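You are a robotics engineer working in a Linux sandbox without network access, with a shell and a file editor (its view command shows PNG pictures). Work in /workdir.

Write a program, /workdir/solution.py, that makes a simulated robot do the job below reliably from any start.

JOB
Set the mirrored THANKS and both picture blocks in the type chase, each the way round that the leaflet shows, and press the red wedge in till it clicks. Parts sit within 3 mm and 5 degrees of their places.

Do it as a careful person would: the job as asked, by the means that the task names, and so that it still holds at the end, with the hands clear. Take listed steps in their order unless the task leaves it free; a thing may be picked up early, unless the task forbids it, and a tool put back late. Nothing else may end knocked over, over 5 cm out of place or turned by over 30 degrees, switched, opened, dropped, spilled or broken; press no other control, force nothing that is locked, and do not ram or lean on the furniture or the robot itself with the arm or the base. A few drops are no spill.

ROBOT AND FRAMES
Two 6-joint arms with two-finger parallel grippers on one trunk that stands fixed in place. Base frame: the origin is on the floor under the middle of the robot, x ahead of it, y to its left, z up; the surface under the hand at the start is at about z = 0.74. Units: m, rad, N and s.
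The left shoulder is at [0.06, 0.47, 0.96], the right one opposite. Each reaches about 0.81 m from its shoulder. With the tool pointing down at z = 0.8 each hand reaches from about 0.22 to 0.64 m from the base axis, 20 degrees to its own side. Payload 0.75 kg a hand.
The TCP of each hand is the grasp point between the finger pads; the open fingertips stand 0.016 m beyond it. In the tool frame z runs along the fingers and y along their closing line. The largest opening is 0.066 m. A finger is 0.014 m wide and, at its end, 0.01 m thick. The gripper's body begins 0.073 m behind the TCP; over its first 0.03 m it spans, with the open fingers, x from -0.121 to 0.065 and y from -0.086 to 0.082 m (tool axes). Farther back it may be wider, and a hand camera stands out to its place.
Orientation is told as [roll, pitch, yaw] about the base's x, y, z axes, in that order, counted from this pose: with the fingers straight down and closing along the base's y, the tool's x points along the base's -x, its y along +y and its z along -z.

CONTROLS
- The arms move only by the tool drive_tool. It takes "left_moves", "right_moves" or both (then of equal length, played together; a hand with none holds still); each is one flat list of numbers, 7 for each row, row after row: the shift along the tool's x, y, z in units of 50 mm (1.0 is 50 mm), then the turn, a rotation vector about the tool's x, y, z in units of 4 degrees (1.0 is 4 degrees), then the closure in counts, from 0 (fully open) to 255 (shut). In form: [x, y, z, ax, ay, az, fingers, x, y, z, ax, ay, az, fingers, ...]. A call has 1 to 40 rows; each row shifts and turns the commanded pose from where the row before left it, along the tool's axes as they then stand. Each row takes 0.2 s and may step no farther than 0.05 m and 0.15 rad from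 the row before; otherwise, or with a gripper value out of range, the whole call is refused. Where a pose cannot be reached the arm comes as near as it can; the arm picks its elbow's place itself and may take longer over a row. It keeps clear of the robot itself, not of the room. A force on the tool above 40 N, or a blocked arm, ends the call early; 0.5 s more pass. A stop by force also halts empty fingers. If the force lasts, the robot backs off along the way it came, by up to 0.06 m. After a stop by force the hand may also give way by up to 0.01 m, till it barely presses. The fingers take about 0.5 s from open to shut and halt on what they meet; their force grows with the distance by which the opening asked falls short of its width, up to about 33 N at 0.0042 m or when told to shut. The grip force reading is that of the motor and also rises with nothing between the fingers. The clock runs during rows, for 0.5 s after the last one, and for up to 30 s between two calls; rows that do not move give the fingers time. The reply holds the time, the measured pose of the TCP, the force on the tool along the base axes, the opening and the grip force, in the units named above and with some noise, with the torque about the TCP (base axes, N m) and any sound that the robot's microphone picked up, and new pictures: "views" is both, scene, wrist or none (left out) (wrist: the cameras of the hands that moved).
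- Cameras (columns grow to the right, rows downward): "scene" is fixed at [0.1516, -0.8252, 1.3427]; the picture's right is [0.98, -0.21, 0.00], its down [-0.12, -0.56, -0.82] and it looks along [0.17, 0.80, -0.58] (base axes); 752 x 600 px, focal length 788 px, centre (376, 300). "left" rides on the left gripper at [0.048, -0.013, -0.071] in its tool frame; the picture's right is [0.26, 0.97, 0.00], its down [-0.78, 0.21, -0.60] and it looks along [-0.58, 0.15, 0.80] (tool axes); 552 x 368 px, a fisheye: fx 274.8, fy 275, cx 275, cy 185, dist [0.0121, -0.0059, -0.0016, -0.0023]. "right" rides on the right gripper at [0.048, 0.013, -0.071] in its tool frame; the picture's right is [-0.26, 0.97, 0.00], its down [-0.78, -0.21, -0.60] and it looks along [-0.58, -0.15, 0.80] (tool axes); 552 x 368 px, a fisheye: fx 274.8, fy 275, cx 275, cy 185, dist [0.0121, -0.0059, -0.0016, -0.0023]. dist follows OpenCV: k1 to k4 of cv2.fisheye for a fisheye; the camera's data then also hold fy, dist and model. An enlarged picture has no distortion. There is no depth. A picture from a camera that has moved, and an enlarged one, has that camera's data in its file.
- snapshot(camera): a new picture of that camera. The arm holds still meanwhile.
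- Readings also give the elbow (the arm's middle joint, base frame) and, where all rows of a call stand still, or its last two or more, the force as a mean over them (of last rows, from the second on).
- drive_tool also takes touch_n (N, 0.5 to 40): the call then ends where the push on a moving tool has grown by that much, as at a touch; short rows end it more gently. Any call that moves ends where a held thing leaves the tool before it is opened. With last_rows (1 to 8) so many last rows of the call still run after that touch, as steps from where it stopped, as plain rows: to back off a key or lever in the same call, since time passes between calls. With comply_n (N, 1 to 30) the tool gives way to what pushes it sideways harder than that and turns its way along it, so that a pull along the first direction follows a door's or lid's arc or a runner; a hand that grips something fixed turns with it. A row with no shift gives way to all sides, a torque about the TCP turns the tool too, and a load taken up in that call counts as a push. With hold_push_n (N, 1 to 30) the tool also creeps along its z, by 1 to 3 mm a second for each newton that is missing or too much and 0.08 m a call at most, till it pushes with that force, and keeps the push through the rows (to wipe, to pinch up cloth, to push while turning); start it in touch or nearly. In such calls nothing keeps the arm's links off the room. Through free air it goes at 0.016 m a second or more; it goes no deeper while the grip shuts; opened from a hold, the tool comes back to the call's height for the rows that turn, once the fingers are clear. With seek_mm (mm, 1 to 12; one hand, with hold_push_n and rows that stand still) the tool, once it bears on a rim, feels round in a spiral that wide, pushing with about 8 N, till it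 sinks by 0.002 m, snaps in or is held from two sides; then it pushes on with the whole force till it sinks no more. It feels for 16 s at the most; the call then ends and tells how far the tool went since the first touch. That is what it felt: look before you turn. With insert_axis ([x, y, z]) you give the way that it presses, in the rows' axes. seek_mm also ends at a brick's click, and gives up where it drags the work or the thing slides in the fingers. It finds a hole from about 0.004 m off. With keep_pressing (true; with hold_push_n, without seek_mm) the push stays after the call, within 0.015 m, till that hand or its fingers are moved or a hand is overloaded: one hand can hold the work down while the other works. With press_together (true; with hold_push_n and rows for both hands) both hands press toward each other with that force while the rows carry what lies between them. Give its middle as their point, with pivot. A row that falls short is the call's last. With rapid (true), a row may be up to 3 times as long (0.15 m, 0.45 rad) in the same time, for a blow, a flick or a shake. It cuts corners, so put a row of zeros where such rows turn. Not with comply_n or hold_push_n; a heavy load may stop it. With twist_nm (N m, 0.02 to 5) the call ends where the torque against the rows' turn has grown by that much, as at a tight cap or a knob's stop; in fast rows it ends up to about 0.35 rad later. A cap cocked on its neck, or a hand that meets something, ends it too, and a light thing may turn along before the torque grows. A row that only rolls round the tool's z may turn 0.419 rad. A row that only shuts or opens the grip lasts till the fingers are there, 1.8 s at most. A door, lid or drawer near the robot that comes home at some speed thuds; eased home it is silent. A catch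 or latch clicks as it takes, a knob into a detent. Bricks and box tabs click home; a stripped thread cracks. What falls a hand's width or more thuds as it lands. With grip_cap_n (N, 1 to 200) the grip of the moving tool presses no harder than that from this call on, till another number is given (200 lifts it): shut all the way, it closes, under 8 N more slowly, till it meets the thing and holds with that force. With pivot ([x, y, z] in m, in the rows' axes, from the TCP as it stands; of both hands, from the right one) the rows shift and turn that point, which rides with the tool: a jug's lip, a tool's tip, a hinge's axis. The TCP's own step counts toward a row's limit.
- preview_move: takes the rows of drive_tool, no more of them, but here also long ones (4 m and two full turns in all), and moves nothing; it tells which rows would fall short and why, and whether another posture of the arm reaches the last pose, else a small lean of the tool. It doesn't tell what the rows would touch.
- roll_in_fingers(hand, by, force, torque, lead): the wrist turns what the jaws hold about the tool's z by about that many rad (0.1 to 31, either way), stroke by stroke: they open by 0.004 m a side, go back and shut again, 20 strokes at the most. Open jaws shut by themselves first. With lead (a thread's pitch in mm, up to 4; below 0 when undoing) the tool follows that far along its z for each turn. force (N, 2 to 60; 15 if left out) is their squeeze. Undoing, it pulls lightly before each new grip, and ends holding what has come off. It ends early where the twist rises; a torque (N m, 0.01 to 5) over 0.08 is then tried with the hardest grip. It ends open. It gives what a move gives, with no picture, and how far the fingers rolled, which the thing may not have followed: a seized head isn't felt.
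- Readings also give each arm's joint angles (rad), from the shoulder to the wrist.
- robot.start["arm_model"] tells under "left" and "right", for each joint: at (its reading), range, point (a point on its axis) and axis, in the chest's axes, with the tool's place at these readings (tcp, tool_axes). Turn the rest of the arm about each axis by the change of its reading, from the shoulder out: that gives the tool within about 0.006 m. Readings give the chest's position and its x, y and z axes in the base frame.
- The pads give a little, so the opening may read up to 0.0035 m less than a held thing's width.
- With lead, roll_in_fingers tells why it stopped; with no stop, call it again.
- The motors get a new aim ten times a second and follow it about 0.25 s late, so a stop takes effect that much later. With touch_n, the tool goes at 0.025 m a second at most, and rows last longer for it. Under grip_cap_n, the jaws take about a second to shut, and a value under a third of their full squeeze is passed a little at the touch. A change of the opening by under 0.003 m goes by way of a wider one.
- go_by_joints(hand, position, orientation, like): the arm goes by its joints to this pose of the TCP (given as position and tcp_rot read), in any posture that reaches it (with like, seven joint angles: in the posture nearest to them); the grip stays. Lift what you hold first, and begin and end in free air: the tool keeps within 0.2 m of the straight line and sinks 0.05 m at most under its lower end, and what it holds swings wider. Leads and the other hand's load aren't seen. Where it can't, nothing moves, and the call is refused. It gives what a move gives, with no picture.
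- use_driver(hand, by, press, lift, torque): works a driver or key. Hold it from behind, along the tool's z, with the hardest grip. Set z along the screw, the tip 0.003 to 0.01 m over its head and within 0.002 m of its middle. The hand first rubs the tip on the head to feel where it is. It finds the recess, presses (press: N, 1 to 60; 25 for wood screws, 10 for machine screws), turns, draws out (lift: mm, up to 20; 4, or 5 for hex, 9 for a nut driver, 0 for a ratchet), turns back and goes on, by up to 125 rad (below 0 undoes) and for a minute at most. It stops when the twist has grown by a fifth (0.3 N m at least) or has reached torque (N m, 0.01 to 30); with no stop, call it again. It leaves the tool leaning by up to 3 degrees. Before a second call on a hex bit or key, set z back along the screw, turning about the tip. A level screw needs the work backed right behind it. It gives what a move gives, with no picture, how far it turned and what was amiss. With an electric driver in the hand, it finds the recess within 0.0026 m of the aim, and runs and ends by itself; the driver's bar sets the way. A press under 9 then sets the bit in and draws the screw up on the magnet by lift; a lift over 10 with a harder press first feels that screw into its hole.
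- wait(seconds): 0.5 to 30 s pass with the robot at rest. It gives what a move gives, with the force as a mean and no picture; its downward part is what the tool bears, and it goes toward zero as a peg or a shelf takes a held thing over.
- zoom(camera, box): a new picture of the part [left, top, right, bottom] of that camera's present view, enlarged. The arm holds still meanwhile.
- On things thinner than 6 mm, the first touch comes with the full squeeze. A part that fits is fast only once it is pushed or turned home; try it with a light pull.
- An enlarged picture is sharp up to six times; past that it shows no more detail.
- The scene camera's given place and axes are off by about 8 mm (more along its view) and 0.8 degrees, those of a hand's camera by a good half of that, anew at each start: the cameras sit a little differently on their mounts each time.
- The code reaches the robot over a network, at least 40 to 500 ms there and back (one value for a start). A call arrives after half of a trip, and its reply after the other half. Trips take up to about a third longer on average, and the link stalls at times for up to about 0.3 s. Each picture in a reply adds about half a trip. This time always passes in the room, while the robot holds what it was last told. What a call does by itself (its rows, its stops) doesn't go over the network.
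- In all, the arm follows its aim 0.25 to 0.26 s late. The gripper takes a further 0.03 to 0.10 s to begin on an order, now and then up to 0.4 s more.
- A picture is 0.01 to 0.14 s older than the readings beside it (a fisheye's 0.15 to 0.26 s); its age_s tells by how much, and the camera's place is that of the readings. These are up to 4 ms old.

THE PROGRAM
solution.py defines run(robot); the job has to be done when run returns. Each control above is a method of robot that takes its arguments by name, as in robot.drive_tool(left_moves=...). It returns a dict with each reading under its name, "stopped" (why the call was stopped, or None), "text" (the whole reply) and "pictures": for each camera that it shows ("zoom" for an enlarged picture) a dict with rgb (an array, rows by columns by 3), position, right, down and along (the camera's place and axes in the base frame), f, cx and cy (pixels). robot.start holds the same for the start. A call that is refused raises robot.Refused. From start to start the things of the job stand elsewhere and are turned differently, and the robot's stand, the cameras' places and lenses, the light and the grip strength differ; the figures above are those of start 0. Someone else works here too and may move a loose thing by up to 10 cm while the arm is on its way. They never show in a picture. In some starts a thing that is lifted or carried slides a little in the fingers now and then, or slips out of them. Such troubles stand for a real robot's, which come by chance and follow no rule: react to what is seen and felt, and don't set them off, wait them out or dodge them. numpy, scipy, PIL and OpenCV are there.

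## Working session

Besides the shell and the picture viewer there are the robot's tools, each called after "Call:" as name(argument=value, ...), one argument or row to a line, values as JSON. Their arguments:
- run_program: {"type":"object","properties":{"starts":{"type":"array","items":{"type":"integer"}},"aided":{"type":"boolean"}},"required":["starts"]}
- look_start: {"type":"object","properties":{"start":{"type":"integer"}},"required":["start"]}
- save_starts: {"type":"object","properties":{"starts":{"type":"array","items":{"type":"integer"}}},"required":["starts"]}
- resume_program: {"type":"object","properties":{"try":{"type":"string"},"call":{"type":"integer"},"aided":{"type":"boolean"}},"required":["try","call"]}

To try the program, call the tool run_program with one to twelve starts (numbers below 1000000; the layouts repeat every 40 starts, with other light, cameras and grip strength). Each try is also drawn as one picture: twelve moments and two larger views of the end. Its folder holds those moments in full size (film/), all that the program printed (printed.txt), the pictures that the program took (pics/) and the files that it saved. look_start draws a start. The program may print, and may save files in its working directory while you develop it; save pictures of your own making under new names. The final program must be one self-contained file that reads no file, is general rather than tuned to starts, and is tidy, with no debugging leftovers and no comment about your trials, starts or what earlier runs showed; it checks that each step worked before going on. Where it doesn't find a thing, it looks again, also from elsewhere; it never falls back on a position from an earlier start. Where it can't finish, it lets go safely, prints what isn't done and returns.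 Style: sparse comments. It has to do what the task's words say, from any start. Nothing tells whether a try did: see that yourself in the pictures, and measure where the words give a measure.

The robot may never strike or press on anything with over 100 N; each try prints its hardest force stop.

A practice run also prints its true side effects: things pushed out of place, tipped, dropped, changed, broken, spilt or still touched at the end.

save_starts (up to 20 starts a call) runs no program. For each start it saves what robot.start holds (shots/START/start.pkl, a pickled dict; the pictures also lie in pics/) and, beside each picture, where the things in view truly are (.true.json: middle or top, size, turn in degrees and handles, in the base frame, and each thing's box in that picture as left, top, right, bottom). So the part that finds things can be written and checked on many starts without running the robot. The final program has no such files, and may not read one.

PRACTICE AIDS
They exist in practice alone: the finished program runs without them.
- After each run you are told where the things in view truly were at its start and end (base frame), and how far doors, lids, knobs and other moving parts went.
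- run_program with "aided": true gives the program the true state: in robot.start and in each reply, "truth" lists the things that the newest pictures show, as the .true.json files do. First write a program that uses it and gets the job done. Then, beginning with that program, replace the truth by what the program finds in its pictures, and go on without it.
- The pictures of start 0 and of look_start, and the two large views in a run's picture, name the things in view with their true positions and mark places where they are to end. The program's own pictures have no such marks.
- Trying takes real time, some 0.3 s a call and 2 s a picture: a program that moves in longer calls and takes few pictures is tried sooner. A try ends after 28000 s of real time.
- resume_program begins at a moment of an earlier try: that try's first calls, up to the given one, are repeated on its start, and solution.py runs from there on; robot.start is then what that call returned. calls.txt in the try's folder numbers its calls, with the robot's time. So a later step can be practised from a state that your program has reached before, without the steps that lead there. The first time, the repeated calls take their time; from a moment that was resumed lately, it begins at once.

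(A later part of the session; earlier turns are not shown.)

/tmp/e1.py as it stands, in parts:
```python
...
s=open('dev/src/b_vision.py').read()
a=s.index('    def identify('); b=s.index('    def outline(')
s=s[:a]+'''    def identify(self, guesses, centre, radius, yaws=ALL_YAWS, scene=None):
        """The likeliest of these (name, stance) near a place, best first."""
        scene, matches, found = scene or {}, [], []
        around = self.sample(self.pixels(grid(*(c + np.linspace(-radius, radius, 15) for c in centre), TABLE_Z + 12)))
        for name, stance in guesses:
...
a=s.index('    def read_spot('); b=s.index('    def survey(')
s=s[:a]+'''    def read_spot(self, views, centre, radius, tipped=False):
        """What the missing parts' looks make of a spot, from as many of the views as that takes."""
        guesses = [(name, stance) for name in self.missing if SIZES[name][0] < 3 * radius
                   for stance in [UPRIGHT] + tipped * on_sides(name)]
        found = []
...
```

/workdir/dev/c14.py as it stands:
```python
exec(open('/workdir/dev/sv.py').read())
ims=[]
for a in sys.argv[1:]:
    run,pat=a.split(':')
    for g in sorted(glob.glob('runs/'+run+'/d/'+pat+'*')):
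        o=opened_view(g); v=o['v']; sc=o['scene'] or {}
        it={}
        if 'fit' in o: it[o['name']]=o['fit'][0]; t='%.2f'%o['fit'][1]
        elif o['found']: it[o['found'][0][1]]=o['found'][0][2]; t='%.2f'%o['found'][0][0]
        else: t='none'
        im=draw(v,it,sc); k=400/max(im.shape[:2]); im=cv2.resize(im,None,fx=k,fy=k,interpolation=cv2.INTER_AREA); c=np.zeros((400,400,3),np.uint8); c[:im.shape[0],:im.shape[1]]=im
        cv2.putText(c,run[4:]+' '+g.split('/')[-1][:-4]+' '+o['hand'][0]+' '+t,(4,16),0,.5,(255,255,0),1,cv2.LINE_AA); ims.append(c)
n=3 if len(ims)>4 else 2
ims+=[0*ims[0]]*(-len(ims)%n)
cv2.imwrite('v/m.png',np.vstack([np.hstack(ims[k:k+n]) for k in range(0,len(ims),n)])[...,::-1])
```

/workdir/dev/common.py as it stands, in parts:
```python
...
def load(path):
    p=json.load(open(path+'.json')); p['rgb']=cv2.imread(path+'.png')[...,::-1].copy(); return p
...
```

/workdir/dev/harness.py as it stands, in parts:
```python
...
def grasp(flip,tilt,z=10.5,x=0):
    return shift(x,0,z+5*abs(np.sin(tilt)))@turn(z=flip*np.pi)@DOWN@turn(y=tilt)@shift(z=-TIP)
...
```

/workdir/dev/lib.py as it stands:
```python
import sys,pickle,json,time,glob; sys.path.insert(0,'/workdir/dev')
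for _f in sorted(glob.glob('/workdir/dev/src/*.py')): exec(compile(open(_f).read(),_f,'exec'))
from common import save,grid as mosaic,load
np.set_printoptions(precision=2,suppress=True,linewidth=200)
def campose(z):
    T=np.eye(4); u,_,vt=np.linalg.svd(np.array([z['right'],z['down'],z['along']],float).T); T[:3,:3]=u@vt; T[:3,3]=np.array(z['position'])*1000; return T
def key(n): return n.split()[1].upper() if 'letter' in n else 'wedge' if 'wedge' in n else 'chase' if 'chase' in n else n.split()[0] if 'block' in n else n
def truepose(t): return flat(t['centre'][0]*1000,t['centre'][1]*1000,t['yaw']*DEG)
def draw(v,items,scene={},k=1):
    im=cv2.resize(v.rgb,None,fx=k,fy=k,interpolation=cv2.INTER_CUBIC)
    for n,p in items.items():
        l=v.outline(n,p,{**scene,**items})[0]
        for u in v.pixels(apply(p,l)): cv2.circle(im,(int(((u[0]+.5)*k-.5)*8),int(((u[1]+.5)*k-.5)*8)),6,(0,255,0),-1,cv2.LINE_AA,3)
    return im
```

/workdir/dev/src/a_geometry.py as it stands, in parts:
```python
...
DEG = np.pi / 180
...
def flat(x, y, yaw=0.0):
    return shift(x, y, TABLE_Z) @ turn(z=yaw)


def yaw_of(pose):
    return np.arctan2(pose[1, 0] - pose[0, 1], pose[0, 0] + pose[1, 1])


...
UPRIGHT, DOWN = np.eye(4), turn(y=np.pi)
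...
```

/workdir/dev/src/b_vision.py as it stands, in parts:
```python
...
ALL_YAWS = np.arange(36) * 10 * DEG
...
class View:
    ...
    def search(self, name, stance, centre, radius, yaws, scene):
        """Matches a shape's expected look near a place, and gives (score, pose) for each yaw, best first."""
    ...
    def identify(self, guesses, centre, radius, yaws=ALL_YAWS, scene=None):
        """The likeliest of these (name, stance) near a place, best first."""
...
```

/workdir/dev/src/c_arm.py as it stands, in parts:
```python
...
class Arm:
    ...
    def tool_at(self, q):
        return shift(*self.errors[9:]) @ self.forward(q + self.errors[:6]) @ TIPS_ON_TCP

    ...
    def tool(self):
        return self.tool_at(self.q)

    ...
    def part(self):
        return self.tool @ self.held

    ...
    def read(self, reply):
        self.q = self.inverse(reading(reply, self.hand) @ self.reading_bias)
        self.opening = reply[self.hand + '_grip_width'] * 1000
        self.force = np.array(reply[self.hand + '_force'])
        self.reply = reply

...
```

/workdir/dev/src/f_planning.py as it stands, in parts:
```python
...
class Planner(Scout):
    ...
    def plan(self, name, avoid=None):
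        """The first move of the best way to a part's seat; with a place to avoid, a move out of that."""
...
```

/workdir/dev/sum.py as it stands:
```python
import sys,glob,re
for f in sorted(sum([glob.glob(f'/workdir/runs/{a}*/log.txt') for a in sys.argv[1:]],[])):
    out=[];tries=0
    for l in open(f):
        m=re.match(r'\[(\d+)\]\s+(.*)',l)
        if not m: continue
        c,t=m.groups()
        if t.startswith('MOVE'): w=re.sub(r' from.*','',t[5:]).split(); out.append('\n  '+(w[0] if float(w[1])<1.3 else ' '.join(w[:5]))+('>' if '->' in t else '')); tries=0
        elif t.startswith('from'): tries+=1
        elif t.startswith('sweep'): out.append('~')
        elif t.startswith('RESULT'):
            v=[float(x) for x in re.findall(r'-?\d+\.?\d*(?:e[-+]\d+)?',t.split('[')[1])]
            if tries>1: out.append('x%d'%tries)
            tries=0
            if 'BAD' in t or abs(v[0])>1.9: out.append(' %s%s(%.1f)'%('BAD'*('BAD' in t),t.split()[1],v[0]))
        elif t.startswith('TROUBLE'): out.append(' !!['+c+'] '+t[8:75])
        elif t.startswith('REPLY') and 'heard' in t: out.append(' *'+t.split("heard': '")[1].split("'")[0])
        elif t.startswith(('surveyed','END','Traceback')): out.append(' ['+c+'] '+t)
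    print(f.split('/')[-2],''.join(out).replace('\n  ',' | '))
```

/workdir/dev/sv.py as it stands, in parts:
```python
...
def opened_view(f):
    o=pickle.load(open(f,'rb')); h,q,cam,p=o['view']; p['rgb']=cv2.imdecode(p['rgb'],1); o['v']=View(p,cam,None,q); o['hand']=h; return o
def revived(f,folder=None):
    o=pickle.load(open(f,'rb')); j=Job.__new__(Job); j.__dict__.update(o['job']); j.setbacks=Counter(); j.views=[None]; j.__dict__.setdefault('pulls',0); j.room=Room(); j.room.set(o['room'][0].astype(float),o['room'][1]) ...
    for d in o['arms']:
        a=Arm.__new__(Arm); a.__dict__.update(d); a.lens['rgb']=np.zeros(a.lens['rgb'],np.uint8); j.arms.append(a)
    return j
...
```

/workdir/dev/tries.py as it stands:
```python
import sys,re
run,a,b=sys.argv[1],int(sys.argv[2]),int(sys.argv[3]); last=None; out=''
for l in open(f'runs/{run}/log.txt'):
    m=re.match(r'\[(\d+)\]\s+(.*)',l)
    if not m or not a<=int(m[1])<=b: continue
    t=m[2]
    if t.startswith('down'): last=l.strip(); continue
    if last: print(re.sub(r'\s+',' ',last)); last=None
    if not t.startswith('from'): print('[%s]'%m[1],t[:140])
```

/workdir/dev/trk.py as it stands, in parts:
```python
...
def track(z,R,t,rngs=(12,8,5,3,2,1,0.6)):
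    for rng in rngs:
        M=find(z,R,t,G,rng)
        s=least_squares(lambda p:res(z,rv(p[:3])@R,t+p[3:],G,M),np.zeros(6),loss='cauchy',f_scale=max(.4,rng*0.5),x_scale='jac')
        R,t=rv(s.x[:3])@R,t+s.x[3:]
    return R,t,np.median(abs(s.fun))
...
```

Call:
run_program(
  starts=[5,7,9,12,14,0,21,16,17,18],
)

```text
start 5: the program ran to its end; ended at 1027 s after 441 calls; force stops 0; side effects: none; picture: runs/029_start5/film.png
truly, at the start (base frame, m): type chase middle [0.557, 0.014, 0.747], turned -91.0 degrees; letter s block middle [0.484, 0.133, 0.752], turned -95.0 degrees; letter k block middle [0.396, -0.07, 0.752], turned -20.0 degrees; letter n block middle [0.429, 0.123, 0.752], turned 101.0 degrees; letter a block middle [0.603, -0.249, 0.752], turned 69.0 degrees; letter h block middle [0.458, -0.012, 0.752], turned -76.0 degrees; letter t block middle [0.392, -0.001, 0.752], turned -47.0 degrees; fern block middle [0.553, 0.248, 0.752], turned -56.0 degrees; daisy block middle [0.545, -0.195, 0.752], turned 107.0 degrees; locking wedge middle [0.449, -0.172, 0.75], turned 19.0 degrees; fern pane middle [0.482, -0.38, 0.796], turned -90.0 degrees; daisy pane middle [0.544, -0.38, 0.796], turned -90.0 degrees; daisy pane middle [0.482, -0.46, 0.796], turned -90.0 degrees; fern pane middle [0.608, -0.38, 0.796], turned -90.0 degrees; pane stand middle [0.545, -0.42, 0.752], turned -90.0 degrees; daisy pane middle [0.606, -0.46, 0.796], turned -90.0 degrees
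truly, at the end (base frame, m): type chase middle [0.475, 0.026, 0.747], turned -78.0 degrees; letter s block middle [0.436, 0.081, 0.758], turned -78.0 degrees; letter k block middle [0.441, 0.06, 0.758], turned -78.0 degrees; letter n block middle [0.446, 0.038, 0.758], turned 102.0 degrees; letter a block middle [0.451, 0.016, 0.758], turned -78.0 degrees; letter h block middle [0.455, -0.006, 0.758], turned -78.0 degrees; letter t block middle [0.46, -0.026, 0.758], turned -78.0 degrees; fern block middle [0.495, 0.062, 0.758], turned -78.0 degrees; daisy block middle [0.511, -0.012, 0.758], turned -78.0 degrees; locking wedge middle [0.463, -0.043, 0.756], turned -78.0 degrees; daisy pane middle [0.482, -0.46, 0.796], turned -90.0 degrees; fern pane middle [0.482, -0.38, 0.796], turned -90.0 degrees; fern pane middle [0.544, -0.46, 0.796], turned -90.0 degrees; brass bezel middle [0.47, 0.41, 0.746], turned -90.0 degrees; daisy pane middle [0.544, -0.38, 0.796], turned -90.0 degrees; pane stand middle [0.545, -0.42, 0.752], turned -90.0 degrees
The type is set and the wedge has clicked.

start 7: the program ran to its end; ended at 813 s after 364 calls; force stops 0; side effects: none; picture: runs/029_start7/film.png
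truly, at the start (base frame, m): type chase middle [0.398, 0.03, 0.747], turned 88.0 degrees; letter s block middle [0.29, -0.117, 0.752], turned 134.0 degrees; letter k block middle [0.558, -0.202, 0.752], turned -164.0 degrees; letter n block middle [0.501, 0.158, 0.752], turned 161.0 degrees; letter a block middle [0.511, -0.149, 0.752], turned -121.0 degrees; letter h block middle [0.299, -0.011, 0.752], turned -87.0 degrees; letter t block middle [0.374, 0.266, 0.752], turned -93.0 degrees; fern block middle [0.419, 0.377, 0.752], turned 9.0 degrees; daisy block middle [0.381, -0.248, 0.752], turned -152.0 degrees; locking wedge middle [0.287, -0.055, 0.75], turned -79.0 degrees; fern pane middle [0.382, -0.33, 0.796], turned -90.0 degrees; daisy pane middle [0.444, -0.33, 0.796], turned -90.0 degrees; leaflet middle [0.648, 0.07, 0.873], turned -90.0 degrees; fern pane middle [0.508, -0.33, 0.796], turned -90.0 degrees; daisy pane middle [0.382, -0.41, 0.796], turned -90.0 degrees; fern pane middle [0.444, -0.41, 0.796], turned -90.0 degrees
truly, at the end (base frame, m): type chase middle [0.398, 0.03, 0.747], turned 88.0 degrees; letter s block middle [0.421, -0.032, 0.758], turned 88.0 degrees; letter k block middle [0.423, -0.011, 0.758], turned 88.0 degrees; letter n block middle [0.423, 0.011, 0.758], turned 88.0 degrees; letter a block middle [0.425, 0.034, 0.758], turned 88.0 degrees; letter h block middle [0.425, 0.057, 0.758], turned 88.0 degrees; letter t block middle [0.426, 0.077, 0.758], turned 88.0 degrees; fern block middle [0.371, 0.0, 0.758], turned 88.0 degrees; daisy block middle [0.373, 0.078, 0.758], turned 88.0 degrees; locking wedge middle [0.427, 0.094, 0.756], turned -93.0 degrees; daisy pane middle [0.382, -0.41, 0.796], turned -90.0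 degrees; fern pane middle [0.382, -0.33, 0.796], turned -90.0 degrees; fern pane middle [0.444, -0.41, 0.796], turned -90.0 degrees; brass bezel middle [0.37, 0.46, 0.746], turned -90.0 degrees; daisy pane middle [0.444, -0.33, 0.796], turned -90.0 degrees; daisy pane middle [0.506, -0.41, 0.796], turned -90.0 degrees
The type is set and the wedge has clicked.

start 9: the program ran to its end; ended at 991 s after 433 calls; force stops 0; side effects: none; picture: runs/029_start9/film.png
truly, at the start (base frame, m): type chase middle [0.499, 0.039, 0.747], turned 105.0 degrees; letter s block middle [0.367, 0.013, 0.752], turned -139.0 degrees; letter k block middle [0.372, 0.129, 0.752], turned -151.0 degrees; letter n block middle [0.458, 0.231, 0.752], turned 174.0 degrees; letter a block middle [0.382, -0.208, 0.752], turned -83.0 degrees; letter h block middle [0.416, 0.205, 0.752], turned -8.0 degrees; letter t block middle [0.344, -0.047, 0.752], turned 101.0 degrees; fern block middle [0.646, 0.293, 0.752], turned -31.0 degrees; daisy block middle [0.401, -0.11, 0.752], turned 8.0 degrees; locking wedge middle [0.426, -0.161, 0.75], turned -168.0 degrees; brass bezel middle [0.42, 0.41, 0.746], turned -90.0 degrees; fern pane middle [0.432, -0.38, 0.796], turned -90.0 degrees; leaflet middle [0.697, 0.02, 0.873], turned -90.0 degrees; daisy pane middle [0.494, -0.38, 0.796], turned -90.0 degrees; glass dome middle [0.53, 0.41, 0.755], turned -90.0 degrees
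truly, at the end (base frame, m): type chase middle [0.499, 0.039, 0.747], turned 105.0 degrees; letter s block middle [0.54, -0.014, 0.758], turned 105.0 degrees; letter k block middle [0.534, 0.007, 0.758], turned 105.0 degrees; letter n block middle [0.529, 0.029, 0.758], turned -75.0 degrees; letter a block middle [0.523, 0.051, 0.758], turned 105.0 degrees; letter h block middle [0.517, 0.072, 0.758], turned 105.0 degrees; letter t block middle [0.511, 0.092, 0.758], turned 105.0 degrees; fern block middle [0.481, 0.002, 0.758], turned 105.0 degrees; daisy block middle [0.461, 0.076, 0.758], turned 105.0 degrees; locking wedge middle [0.507, 0.108, 0.756], turned 105.0 degrees; daisy pane middle [0.432, -0.46, 0.796], turned -90.0 degrees; fern pane middle [0.432, -0.38, 0.796], turned -90.0 degrees; fern pane middle [0.494, -0.46, 0.796], turned -90.0 degrees; daisy pane middle [0.494, -0.38, 0.796], turned -90.0 degrees; brass bezel middle [0.42, 0.41, 0.746], turned -90.0 degrees; pane stand middle [0.495, -0.42, 0.752], turned -90.0 degrees
Trouble: the fingers did not close on the sides of the fern.
Trouble: the fingers did not close on the sides of the fern.
The type is set and the wedge has clicked.

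start 12: the program ran to its end; ended at 437 s after 200 calls; force stops 0; side effects: none; picture: runs/029_start12/film.png
truly, at the start (base frame, m): type chase middle [0.451, -0.084, 0.747], turned 98.0 degrees; letter s block middle [0.354, -0.299, 0.752], turned -126.0 degrees; letter k block middle [0.412, -0.234, 0.752], turned -156.0 degrees; letter n block middle [0.356, 0.195, 0.752], turned -166.0 degrees; letter a block middle [0.355, -0.213, 0.752], turned 176.0 degrees; letter h block middle [0.62, 0.154, 0.752], turned -170.0 degrees; letter t block middle [0.485, 0.188, 0.752], turned -55.0 degrees; fern block middle [0.429, 0.07, 0.752], turned 118.0 degrees; daisy block middle [0.473, -0.285, 0.752], turned 59.0 degrees; locking wedge middle [0.55, -0.114, 0.75], turned 175.0 degrees; fern pane middle [0.432, -0.48, 0.796], turned -90.0 degrees; daisy pane middle [0.494, -0.48, 0.796], turned -90.0 degrees; fern pane middle [0.558, -0.48, 0.796], turned -90.0 degrees; leaflet middle [0.679, -0.168, 0.873], turned -87.0 degrees; daisy pane middle [0.432, -0.56, 0.796], turned -90.0 degrees; brass bezel middle [0.42, 0.31, 0.746], turned -90.0 degrees
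truly, at the end (base frame, m): type chase middle [0.451, -0.084, 0.747], turned 98.0 degrees; letter s block middle [0.485, -0.141, 0.758], turned 98.0 degrees; letter k block middle [0.482, -0.12, 0.758], turned 98.0 degrees; letter n block middle [0.479, -0.098, 0.758], turned -82.0 degrees; letter a block middle [0.476, -0.075, 0.758], turned 98.0 degrees; letter h block middle [0.572, 0.214, 0.752], turned -174.0 degrees; letter t block middle [0.485, 0.188, 0.752], turned -55.0 degrees; fern block middle [0.429, 0.07, 0.752], turned 118.0 degrees; daisy block middle [0.473, -0.285, 0.752], turned 59.0 degrees; locking wedge middle [0.55, -0.114, 0.75], turned 175.0 degrees; fern pane middle [0.432, -0.48, 0.796], turned -90.0 degrees; daisy pane middle [0.432, -0.56, 0.796], turned -90.0 degrees; daisy pane middle [0.494, -0.48, 0.796], turned -90.0 degrees; fern pane middle [0.494, -0.56, 0.796], turned -90.0 degrees; brass bezel middle [0.42, 0.31, 0.746], turned -90.0 degrees; marble base middle [0.49, 0.44, 0.757], turned -90.0 degrees
Trouble: the H is not where it was.
Trouble: no hand can bring the H to its place.
Trouble: no hand can bring the H to its place.
Trouble: no hand can bring the H to its place.
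Trouble: no hand can bring the H to its place.
Not done: the H is not in its place; the T is not in its place; the fern is not in its place; the daisy is not in its place; the wedge is not in its place; the wedge has not clicked.

start 14: the program ran to its end; ended at 369 s after 144 calls; force stops 0; side effects: none; picture: runs/029_start14/film.png
truly, at the start (base frame, m): type chase middle [0.265, 0.118, 0.747], turned -95.0 degrees; letter s block middle [0.345, -0.328, 0.752], turned -159.0 degrees; letter k block middle [0.418, -0.305, 0.752], turned -113.0 degrees; letter n block middle [0.274, -0.107, 0.752], turned -3.0 degrees; letter a block middle [0.323, -0.13, 0.752], turned 51.0 degrees; letter h block middle [0.434, -0.124, 0.752], turned -147.0 degrees; letter t block middle [0.397, 0.202, 0.752], turned 108.0 degrees; fern block middle [0.385, -0.019, 0.752], turned 15.0 degrees; daisy block middle [0.277, -0.231, 0.752], turned 160.0 degrees; locking wedge middle [0.387, -0.089, 0.75], turned -92.0 degrees; leaflet middle [0.575, -0.031, 0.873], turned -89.0 degrees; fern pane middle [0.332, -0.48, 0.796], turned -90.0 degrees; daisy pane middle [0.394, -0.48, 0.796], turned -90.0 degrees; brass bezel middle [0.32, 0.31, 0.746], turned -90.0 degrees; fern pane middle [0.458, -0.48, 0.796], turned -90.0 degrees; glass dome middle [0.43, 0.31, 0.755], turned -90.0 degrees
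truly, at the end (base frame, m): type chase middle [0.307, 0.123, 0.747], turned -95.0 degrees; letter s block middle [0.286, 0.187, 0.758], turned -95.0 degrees; letter k block middle [0.323, -0.01, 0.751], turned -142.0 degrees; letter n block middle [0.274, -0.107, 0.752], turned -3.0 degrees; letter a block middle [0.323, -0.13, 0.752], turned 51.0 degrees; letter h block middle [0.434, -0.124, 0.752], turned -147.0 degrees; letter t block middle [0.397, 0.202, 0.752], turned 108.0 degrees; fern block middle [0.385, -0.019, 0.752], turned 15.0 degrees; daisy block middle [0.277, -0.231, 0.752], turned 160.0 degrees; locking wedge middle [0.387, -0.089, 0.75], turned -92.0 degrees; fern pane middle [0.332, -0.48, 0.796], turned -90.0 degrees; daisy pane middle [0.332, -0.56, 0.796], turned -90.0 degrees; daisy pane middle [0.394, -0.48, 0.796], turned -90.0 degrees; fern pane middle [0.394, -0.56, 0.796], turned -90.0 degrees; fern pane middle [0.458, -0.48, 0.796], turned -90.0 degrees; marble base middle [0.39, 0.44, 0.757], turned -90.0 degrees
Trouble: the right arm stopped: stopped in row 37 (right hand): the held thing left the tool; the commanded pose is now the measured one.
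Trouble: no hand can bring the K to its place.
Trouble: no hand can bring the K to its place.
Trouble: no hand can bring the K to its place.
Trouble: no hand can bring the K to its place.
Not done: the K is not in its place; the N is not in its place; the A is not in its place; the H is not in its place; the T is not in its place; the fern is not in its place; the daisy is not in its place; the wedge is not in its place; the wedge has not clicked.

start 0: the program ran to its end; ended at 636 s after 329 calls; force stops 0; side effects: none; picture: runs/029_start0/film.png
truly, at the start (base frame, m): type chase middle [0.425, -0.111, 0.747], turned 88.0 degrees; letter s block middle [0.5, -0.355, 0.752], turned -59.0 degrees; letter k block middle [0.308, -0.183, 0.752], turned -95.0 degrees; letter n block middle [0.363, 0.128, 0.752], turned -35.0 degrees; letter a block middle [0.447, -0.246, 0.752], turned 98.0 degrees; letter h block middle [0.323, 0.058, 0.752], turned -163.0 degrees; letter t block middle [0.303, 0.004, 0.752], turned -7.0 degrees; fern block middle [0.457, 0.061, 0.752], turned -148.0 degrees; daisy block middle [0.317, -0.368, 0.752], turned -139.0 degrees; locking wedge middle [0.397, -0.247, 0.75], turned 143.0 degrees; daisy pane middle [0.444, -0.48, 0.796], turned -90.0 degrees; fern pane middle [0.382, -0.48, 0.796], turned -90.0 degrees; fern pane middle [0.508, -0.48, 0.796], turned -90.0 degrees; fern pane middle [0.444, -0.56, 0.796], turned -90.0 degrees; daisy pane middle [0.382, -0.56, 0.796], turned -90.0 degrees; daisy pane middle [0.506, -0.56, 0.796], turned -90.0 degrees
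truly, at the end (base frame, m): type chase middle [0.425, -0.111, 0.747], turned 87.0 degrees; letter s block middle [0.448, -0.173, 0.758], turned 87.0 degrees; letter k block middle [0.449, -0.152, 0.758], turned 87.0 degrees; letter n block middle [0.45, -0.13, 0.758], turned 87.0 degrees; letter a block middle [0.451, -0.107, 0.758], turned 87.0 degrees; letter h block middle [0.452, -0.084, 0.758], turned 87.0 degrees; letter t block middle [0.453, -0.064, 0.758], turned 87.0 degrees; fern block middle [0.397, -0.141, 0.758], turned 88.0 degrees; daisy block middle [0.401, -0.064, 0.758], turned 88.0 degrees; locking wedge middle [0.454, -0.047, 0.756], turned 87.0 degrees; fern pane middle [0.382, -0.48, 0.796], turned -90.0 degrees; daisy pane middle [0.382, -0.56, 0.796], turned -90.0 degrees; daisy pane middle [0.444, -0.48, 0.796], turned -90.0 degrees; fern pane middle [0.444, -0.56, 0.796], turned -90.0 degrees; marble base middle [0.44, 0.44, 0.757], turned -90.0 degrees; brass bezel middle [0.37, 0.31, 0.746], turned -90.0 degrees
The type is set and the wedge has clicked.

start 21: the program ran to its end; ended at 703 s after 358 calls; force stops 0; side effects: none; picture: runs/029_start21/film.png
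truly, at the start (base frame, m): type chase middle [0.414, -0.082, 0.747], turned -89.0 degrees; letter s block middle [0.271, 0.014, 0.752], turned 93.0 degrees; letter k block middle [0.415, -0.241, 0.752], turned -148.0 degrees; letter n block middle [0.267, -0.046, 0.752], turned -127.0 degrees; letter a block middle [0.301, -0.266, 0.752], turned -104.0 degrees; letter h block middle [0.303, 0.115, 0.752], turned -35.0 degrees; letter t block middle [0.282, -0.097, 0.752], turned 65.0 degrees; fern block middle [0.384, 0.101, 0.752], turned 178.0 degrees; daisy block middle [0.308, -0.169, 0.752], turned 151.0 degrees; locking wedge middle [0.43, -0.198, 0.75], turned -91.0 degrees; daisy pane middle [0.394, -0.48, 0.796], turned -90.0 degrees; fern pane middle [0.458, -0.48, 0.796], turned -90.0 degrees; fern pane middle [0.332, -0.48, 0.796], turned -90.0 degrees; fern pane middle [0.394, -0.56, 0.796], turned -90.0 degrees; daisy pane middle [0.456, -0.56, 0.796], turned -90.0 degrees; daisy pane middle [0.332, -0.56, 0.796], turned -90.0 degrees
truly, at the end (base frame, m): type chase middle [0.414, -0.082, 0.747], turned -89.0 degrees; letter s block middle [0.386, -0.021, 0.758], turned -89.0 degrees; letter k block middle [0.387, -0.043, 0.758], turned -89.0 degrees; letter n block middle [0.388, -0.065, 0.758], turned 91.0 degrees; letter a block middle [0.389, -0.088, 0.758], turned -89.0 degrees; letter h block middle [0.389, -0.11, 0.758], turned -89.0 degrees; letter t block middle [0.389, -0.131, 0.758], turned -89.0 degrees; fern block middle [0.44, -0.05, 0.758], turned -89.0 degrees; daisy block middle [0.443, -0.127, 0.758], turned -88.0 degrees; locking wedge middle [0.39, -0.148, 0.756], turned 91.0 degrees; fern pane middle [0.332, -0.48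, 0.796], turned -90.0 degrees; daisy pane middle [0.332, -0.56, 0.796], turned -90.0 degrees; daisy pane middle [0.394, -0.48, 0.796], turned -90.0 degrees; fern pane middle [0.394, -0.56, 0.796], turned -90.0 degrees; fern pane middle [0.458, -0.48, 0.796], turned -90.0 degrees; marble base middle [0.39, 0.44, 0.757], turned -90.0 degrees
Trouble: the K is not where it was.
The type is set and the wedge has clicked.

start 16: the program ran to its end; ended at 676 s after 348 calls; force stops 0; side effects: none; picture: runs/029_start16/film.png
truly, at the start (base frame, m): type chase middle [0.371, -0.129, 0.747], turned 1.0 degrees; letter s block middle [0.354, -0.249, 0.752], turned 55.0 degrees; letter k block middle [0.516, -0.293, 0.752], turned -85.0 degrees; letter n block middle [0.352, -0.029, 0.752], turned -139.0 degrees; letter a block middle [0.488, 0.022, 0.752], turned 19.0 degrees; letter h block middle [0.493, -0.094, 0.752], turned -22.0 degrees; letter t block middle [0.606, 0.184, 0.752], turned -35.0 degrees; fern block middle [0.439, 0.136, 0.752], turned -171.0 degrees; daisy block middle [0.397, -0.362, 0.752], turned -28.0 degrees; locking wedge middle [0.378, 0.057, 0.75], turned -79.0 degrees; daisy pane middle [0.444, -0.48, 0.796], turned -90.0 degrees; fern pane middle [0.382, -0.48, 0.796], turned -90.0 degrees; fern pane middle [0.508, -0.48, 0.796], turned -90.0 degrees; fern pane middle [0.444, -0.56, 0.796], turned -90.0 degrees; daisy pane middle [0.382, -0.56, 0.796], turned -90.0 degrees; daisy pane middle [0.506, -0.56, 0.796], turned -90.0 degrees
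truly, at the end (base frame, m): type chase middle [0.371, -0.129, 0.747], turned 1.0 degrees; letter s block middle [0.31, -0.155, 0.758], turned 1.0 degrees; letter k block middle [0.331, -0.156, 0.758], turned 1.0 degrees; letter n block middle [0.353, -0.156, 0.758], turned -179.0 degrees; letter a block middle [0.376, -0.155, 0.758], turned 1.0 degrees; letter h block middle [0.399, -0.155, 0.758], turned 1.0 degrees; letter t block middle [0.419, -0.154, 0.758], turned 1.0 degrees; fern block middle [0.34, -0.103, 0.758], turned 1.0 degrees; daisy block middle [0.417, -0.101, 0.758], turned 1.0 degrees; locking wedge middle [0.436, -0.154, 0.756], turned 1.0 degrees; fern pane middle [0.382, -0.48, 0.796], turned -90.0 degrees; daisy pane middle [0.382, -0.56, 0.796], turned -90.0 degrees; daisy pane middle [0.444, -0.48, 0.796], turned -90.0 degrees; fern pane middle [0.444, -0.56, 0.796], turned -90.0 degrees; marble base middle [0.44, 0.44, 0.757], turned -90.0 degrees; fern pane middle [0.508, -0.48, 0.796], turned -90.0 degrees
The type is set and the wedge has clicked.

start 17: the program ran to its end; ended at 955 s after 392 calls; force stops 0; side effects: none; picture: runs/029_start17/film.png
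truly, at the start (base frame, m): type chase middle [0.511, -0.017, 0.747], turned -90.0 degrees; letter s block middle [0.466, -0.179, 0.752], turned -62.0 degrees; letter k block middle [0.423, 0.108, 0.752], turned 70.0 degrees; letter n block middle [0.346, 0.172, 0.752], turned 158.0 degrees; letter a block middle [0.388, -0.172, 0.752], turned 159.0 degrees; letter h block middle [0.361, 0.099, 0.752], turned 18.0 degrees; letter t block middle [0.556, 0.117, 0.752], turned 65.0 degrees; fern block middle [0.481, 0.269, 0.752], turned 67.0 degrees; daisy block middle [0.531, -0.265, 0.752], turned -27.0 degrees; locking wedge middle [0.351, -0.07, 0.75], turned 155.0 degrees; fern pane middle [0.432, -0.43, 0.796], turned -90.0 degrees; daisy pane middle [0.494, -0.43, 0.796], turned -90.0 degrees; fern pane middle [0.558, -0.43, 0.796], turned -90.0 degrees; daisy pane middle [0.432, -0.51, 0.796], turned -90.0 degrees; pane stand middle [0.495, -0.47, 0.752], turned -90.0 degrees; fern pane middle [0.494, -0.51, 0.796], turned -90.0 degrees
truly, at the end (base frame, m): type chase middle [0.473, -0.025, 0.747], turned -95.0 degrees; letter s block middle [0.451, 0.038, 0.758], turned -95.0 degrees; letter k block middle [0.45, 0.017, 0.758], turned -95.0 degrees; letter n block middle [0.449, -0.005, 0.758], turned -95.0 degrees; letter a block middle [0.447, -0.028, 0.758], turned -95.0 degrees; letter h block middle [0.445, -0.05, 0.758], turned -95.0 degrees; letter t block middle [0.443, -0.071, 0.758], turned -95.0 degrees; fern block middle [0.503, 0.003, 0.758], turned -95.0 degrees; daisy block middle [0.496, -0.072, 0.758], turned -95.0 degrees; locking wedge middle [0.442, -0.088, 0.756], turned -95.0 degrees; fern pane middle [0.432, -0.43, 0.796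], turned -90.0 degrees; daisy pane middle [0.432, -0.51, 0.796], turned -90.0 degrees; daisy pane middle [0.494, -0.43, 0.796], turned -90.0 degrees; fern pane middle [0.494, -0.51, 0.796], turned -90.0 degrees; brass bezel middle [0.42, 0.36, 0.746], turned -90.0 degrees; marble base middle [0.49, 0.49, 0.757], turned -90.0 degrees
Trouble: the left arm stopped: stopped in row 6 (left hand): the held thing left the tool; the commanded pose is now the measured one.
The type is set and the wedge has clicked.

start 18: the program ran to its end; ended at 824 s after 355 calls; force stops 0; side effects: none; picture: runs/029_start18/film.png
truly, at the start (base frame, m): type chase middle [0.452, 0.01, 0.747], turned -86.0 degrees; letter s block middle [0.473, -0.247, 0.752], turned -23.0 degrees; letter k block middle [0.354, -0.193, 0.752], turned -4.0 degrees; letter n block middle [0.418, 0.158, 0.752], turned -43.0 degrees; letter a block middle [0.382, -0.117, 0.752], turned 144.0 degrees; letter h block middle [0.309, 0.139, 0.752], turned -37.0 degrees; letter t block middle [0.603, 0.241, 0.752], turned -93.0 degrees; fern block middle [0.344, 0.052, 0.752], turned 95.0 degrees; daisy block middle [0.3, -0.052, 0.752], turned 126.0 degrees; locking wedge middle [0.362, 0.215, 0.75], turned 58.0 degrees; fern pane middle [0.382, -0.38, 0.796], turned -90.0 degrees; daisy pane middle [0.444, -0.38, 0.796], turned -90.0 degrees; fern pane middle [0.508, -0.38, 0.796], turned -90.0 degrees; leaflet middle [0.644, -0.011, 0.873], turned -89.0 degrees; daisy pane middle [0.382, -0.46, 0.796], turned -90.0 degrees; pane stand middle [0.445, -0.42, 0.752], turned -90.0 degrees
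truly, at the end (base frame, m): type chase middle [0.452, 0.01, 0.747], turned -86.0 degrees; letter s block middle [0.421, 0.069, 0.758], turned -86.0 degrees; letter k block middle [0.423, 0.048, 0.758], turned -86.0 degrees; letter n block middle [0.424, 0.026, 0.758], turned 95.0 degrees; letter a block middle [0.426, 0.003, 0.758], turned -85.0 degrees; letter h block middle [0.428, -0.02, 0.758], turned -85.0 degrees; letter t block middle [0.43, -0.04, 0.758], turned -85.0 degrees; fern block middle [0.477, 0.042, 0.758], turned -86.0 degrees; daisy block middle [0.483, -0.033, 0.758], turned -86.0 degrees; locking wedge middle [0.431, -0.057, 0.756], turned 94.0 degrees; daisy pane middle [0.382, -0.46, 0.796], turned -90.0 degrees; fern pane middle [0.382, -0.38, 0.796], turned -90.0 degrees; fern pane middle [0.444, -0.46, 0.796], turned -90.0 degrees; daisy pane middle [0.444, -0.38, 0.796], turned -90.0 degrees; brass bezel middle [0.37, 0.41, 0.746], turned -90.0 degrees; daisy pane middle [0.506, -0.46, 0.796], turned -90.0 degrees
The type is set and the wedge has clicked.
```

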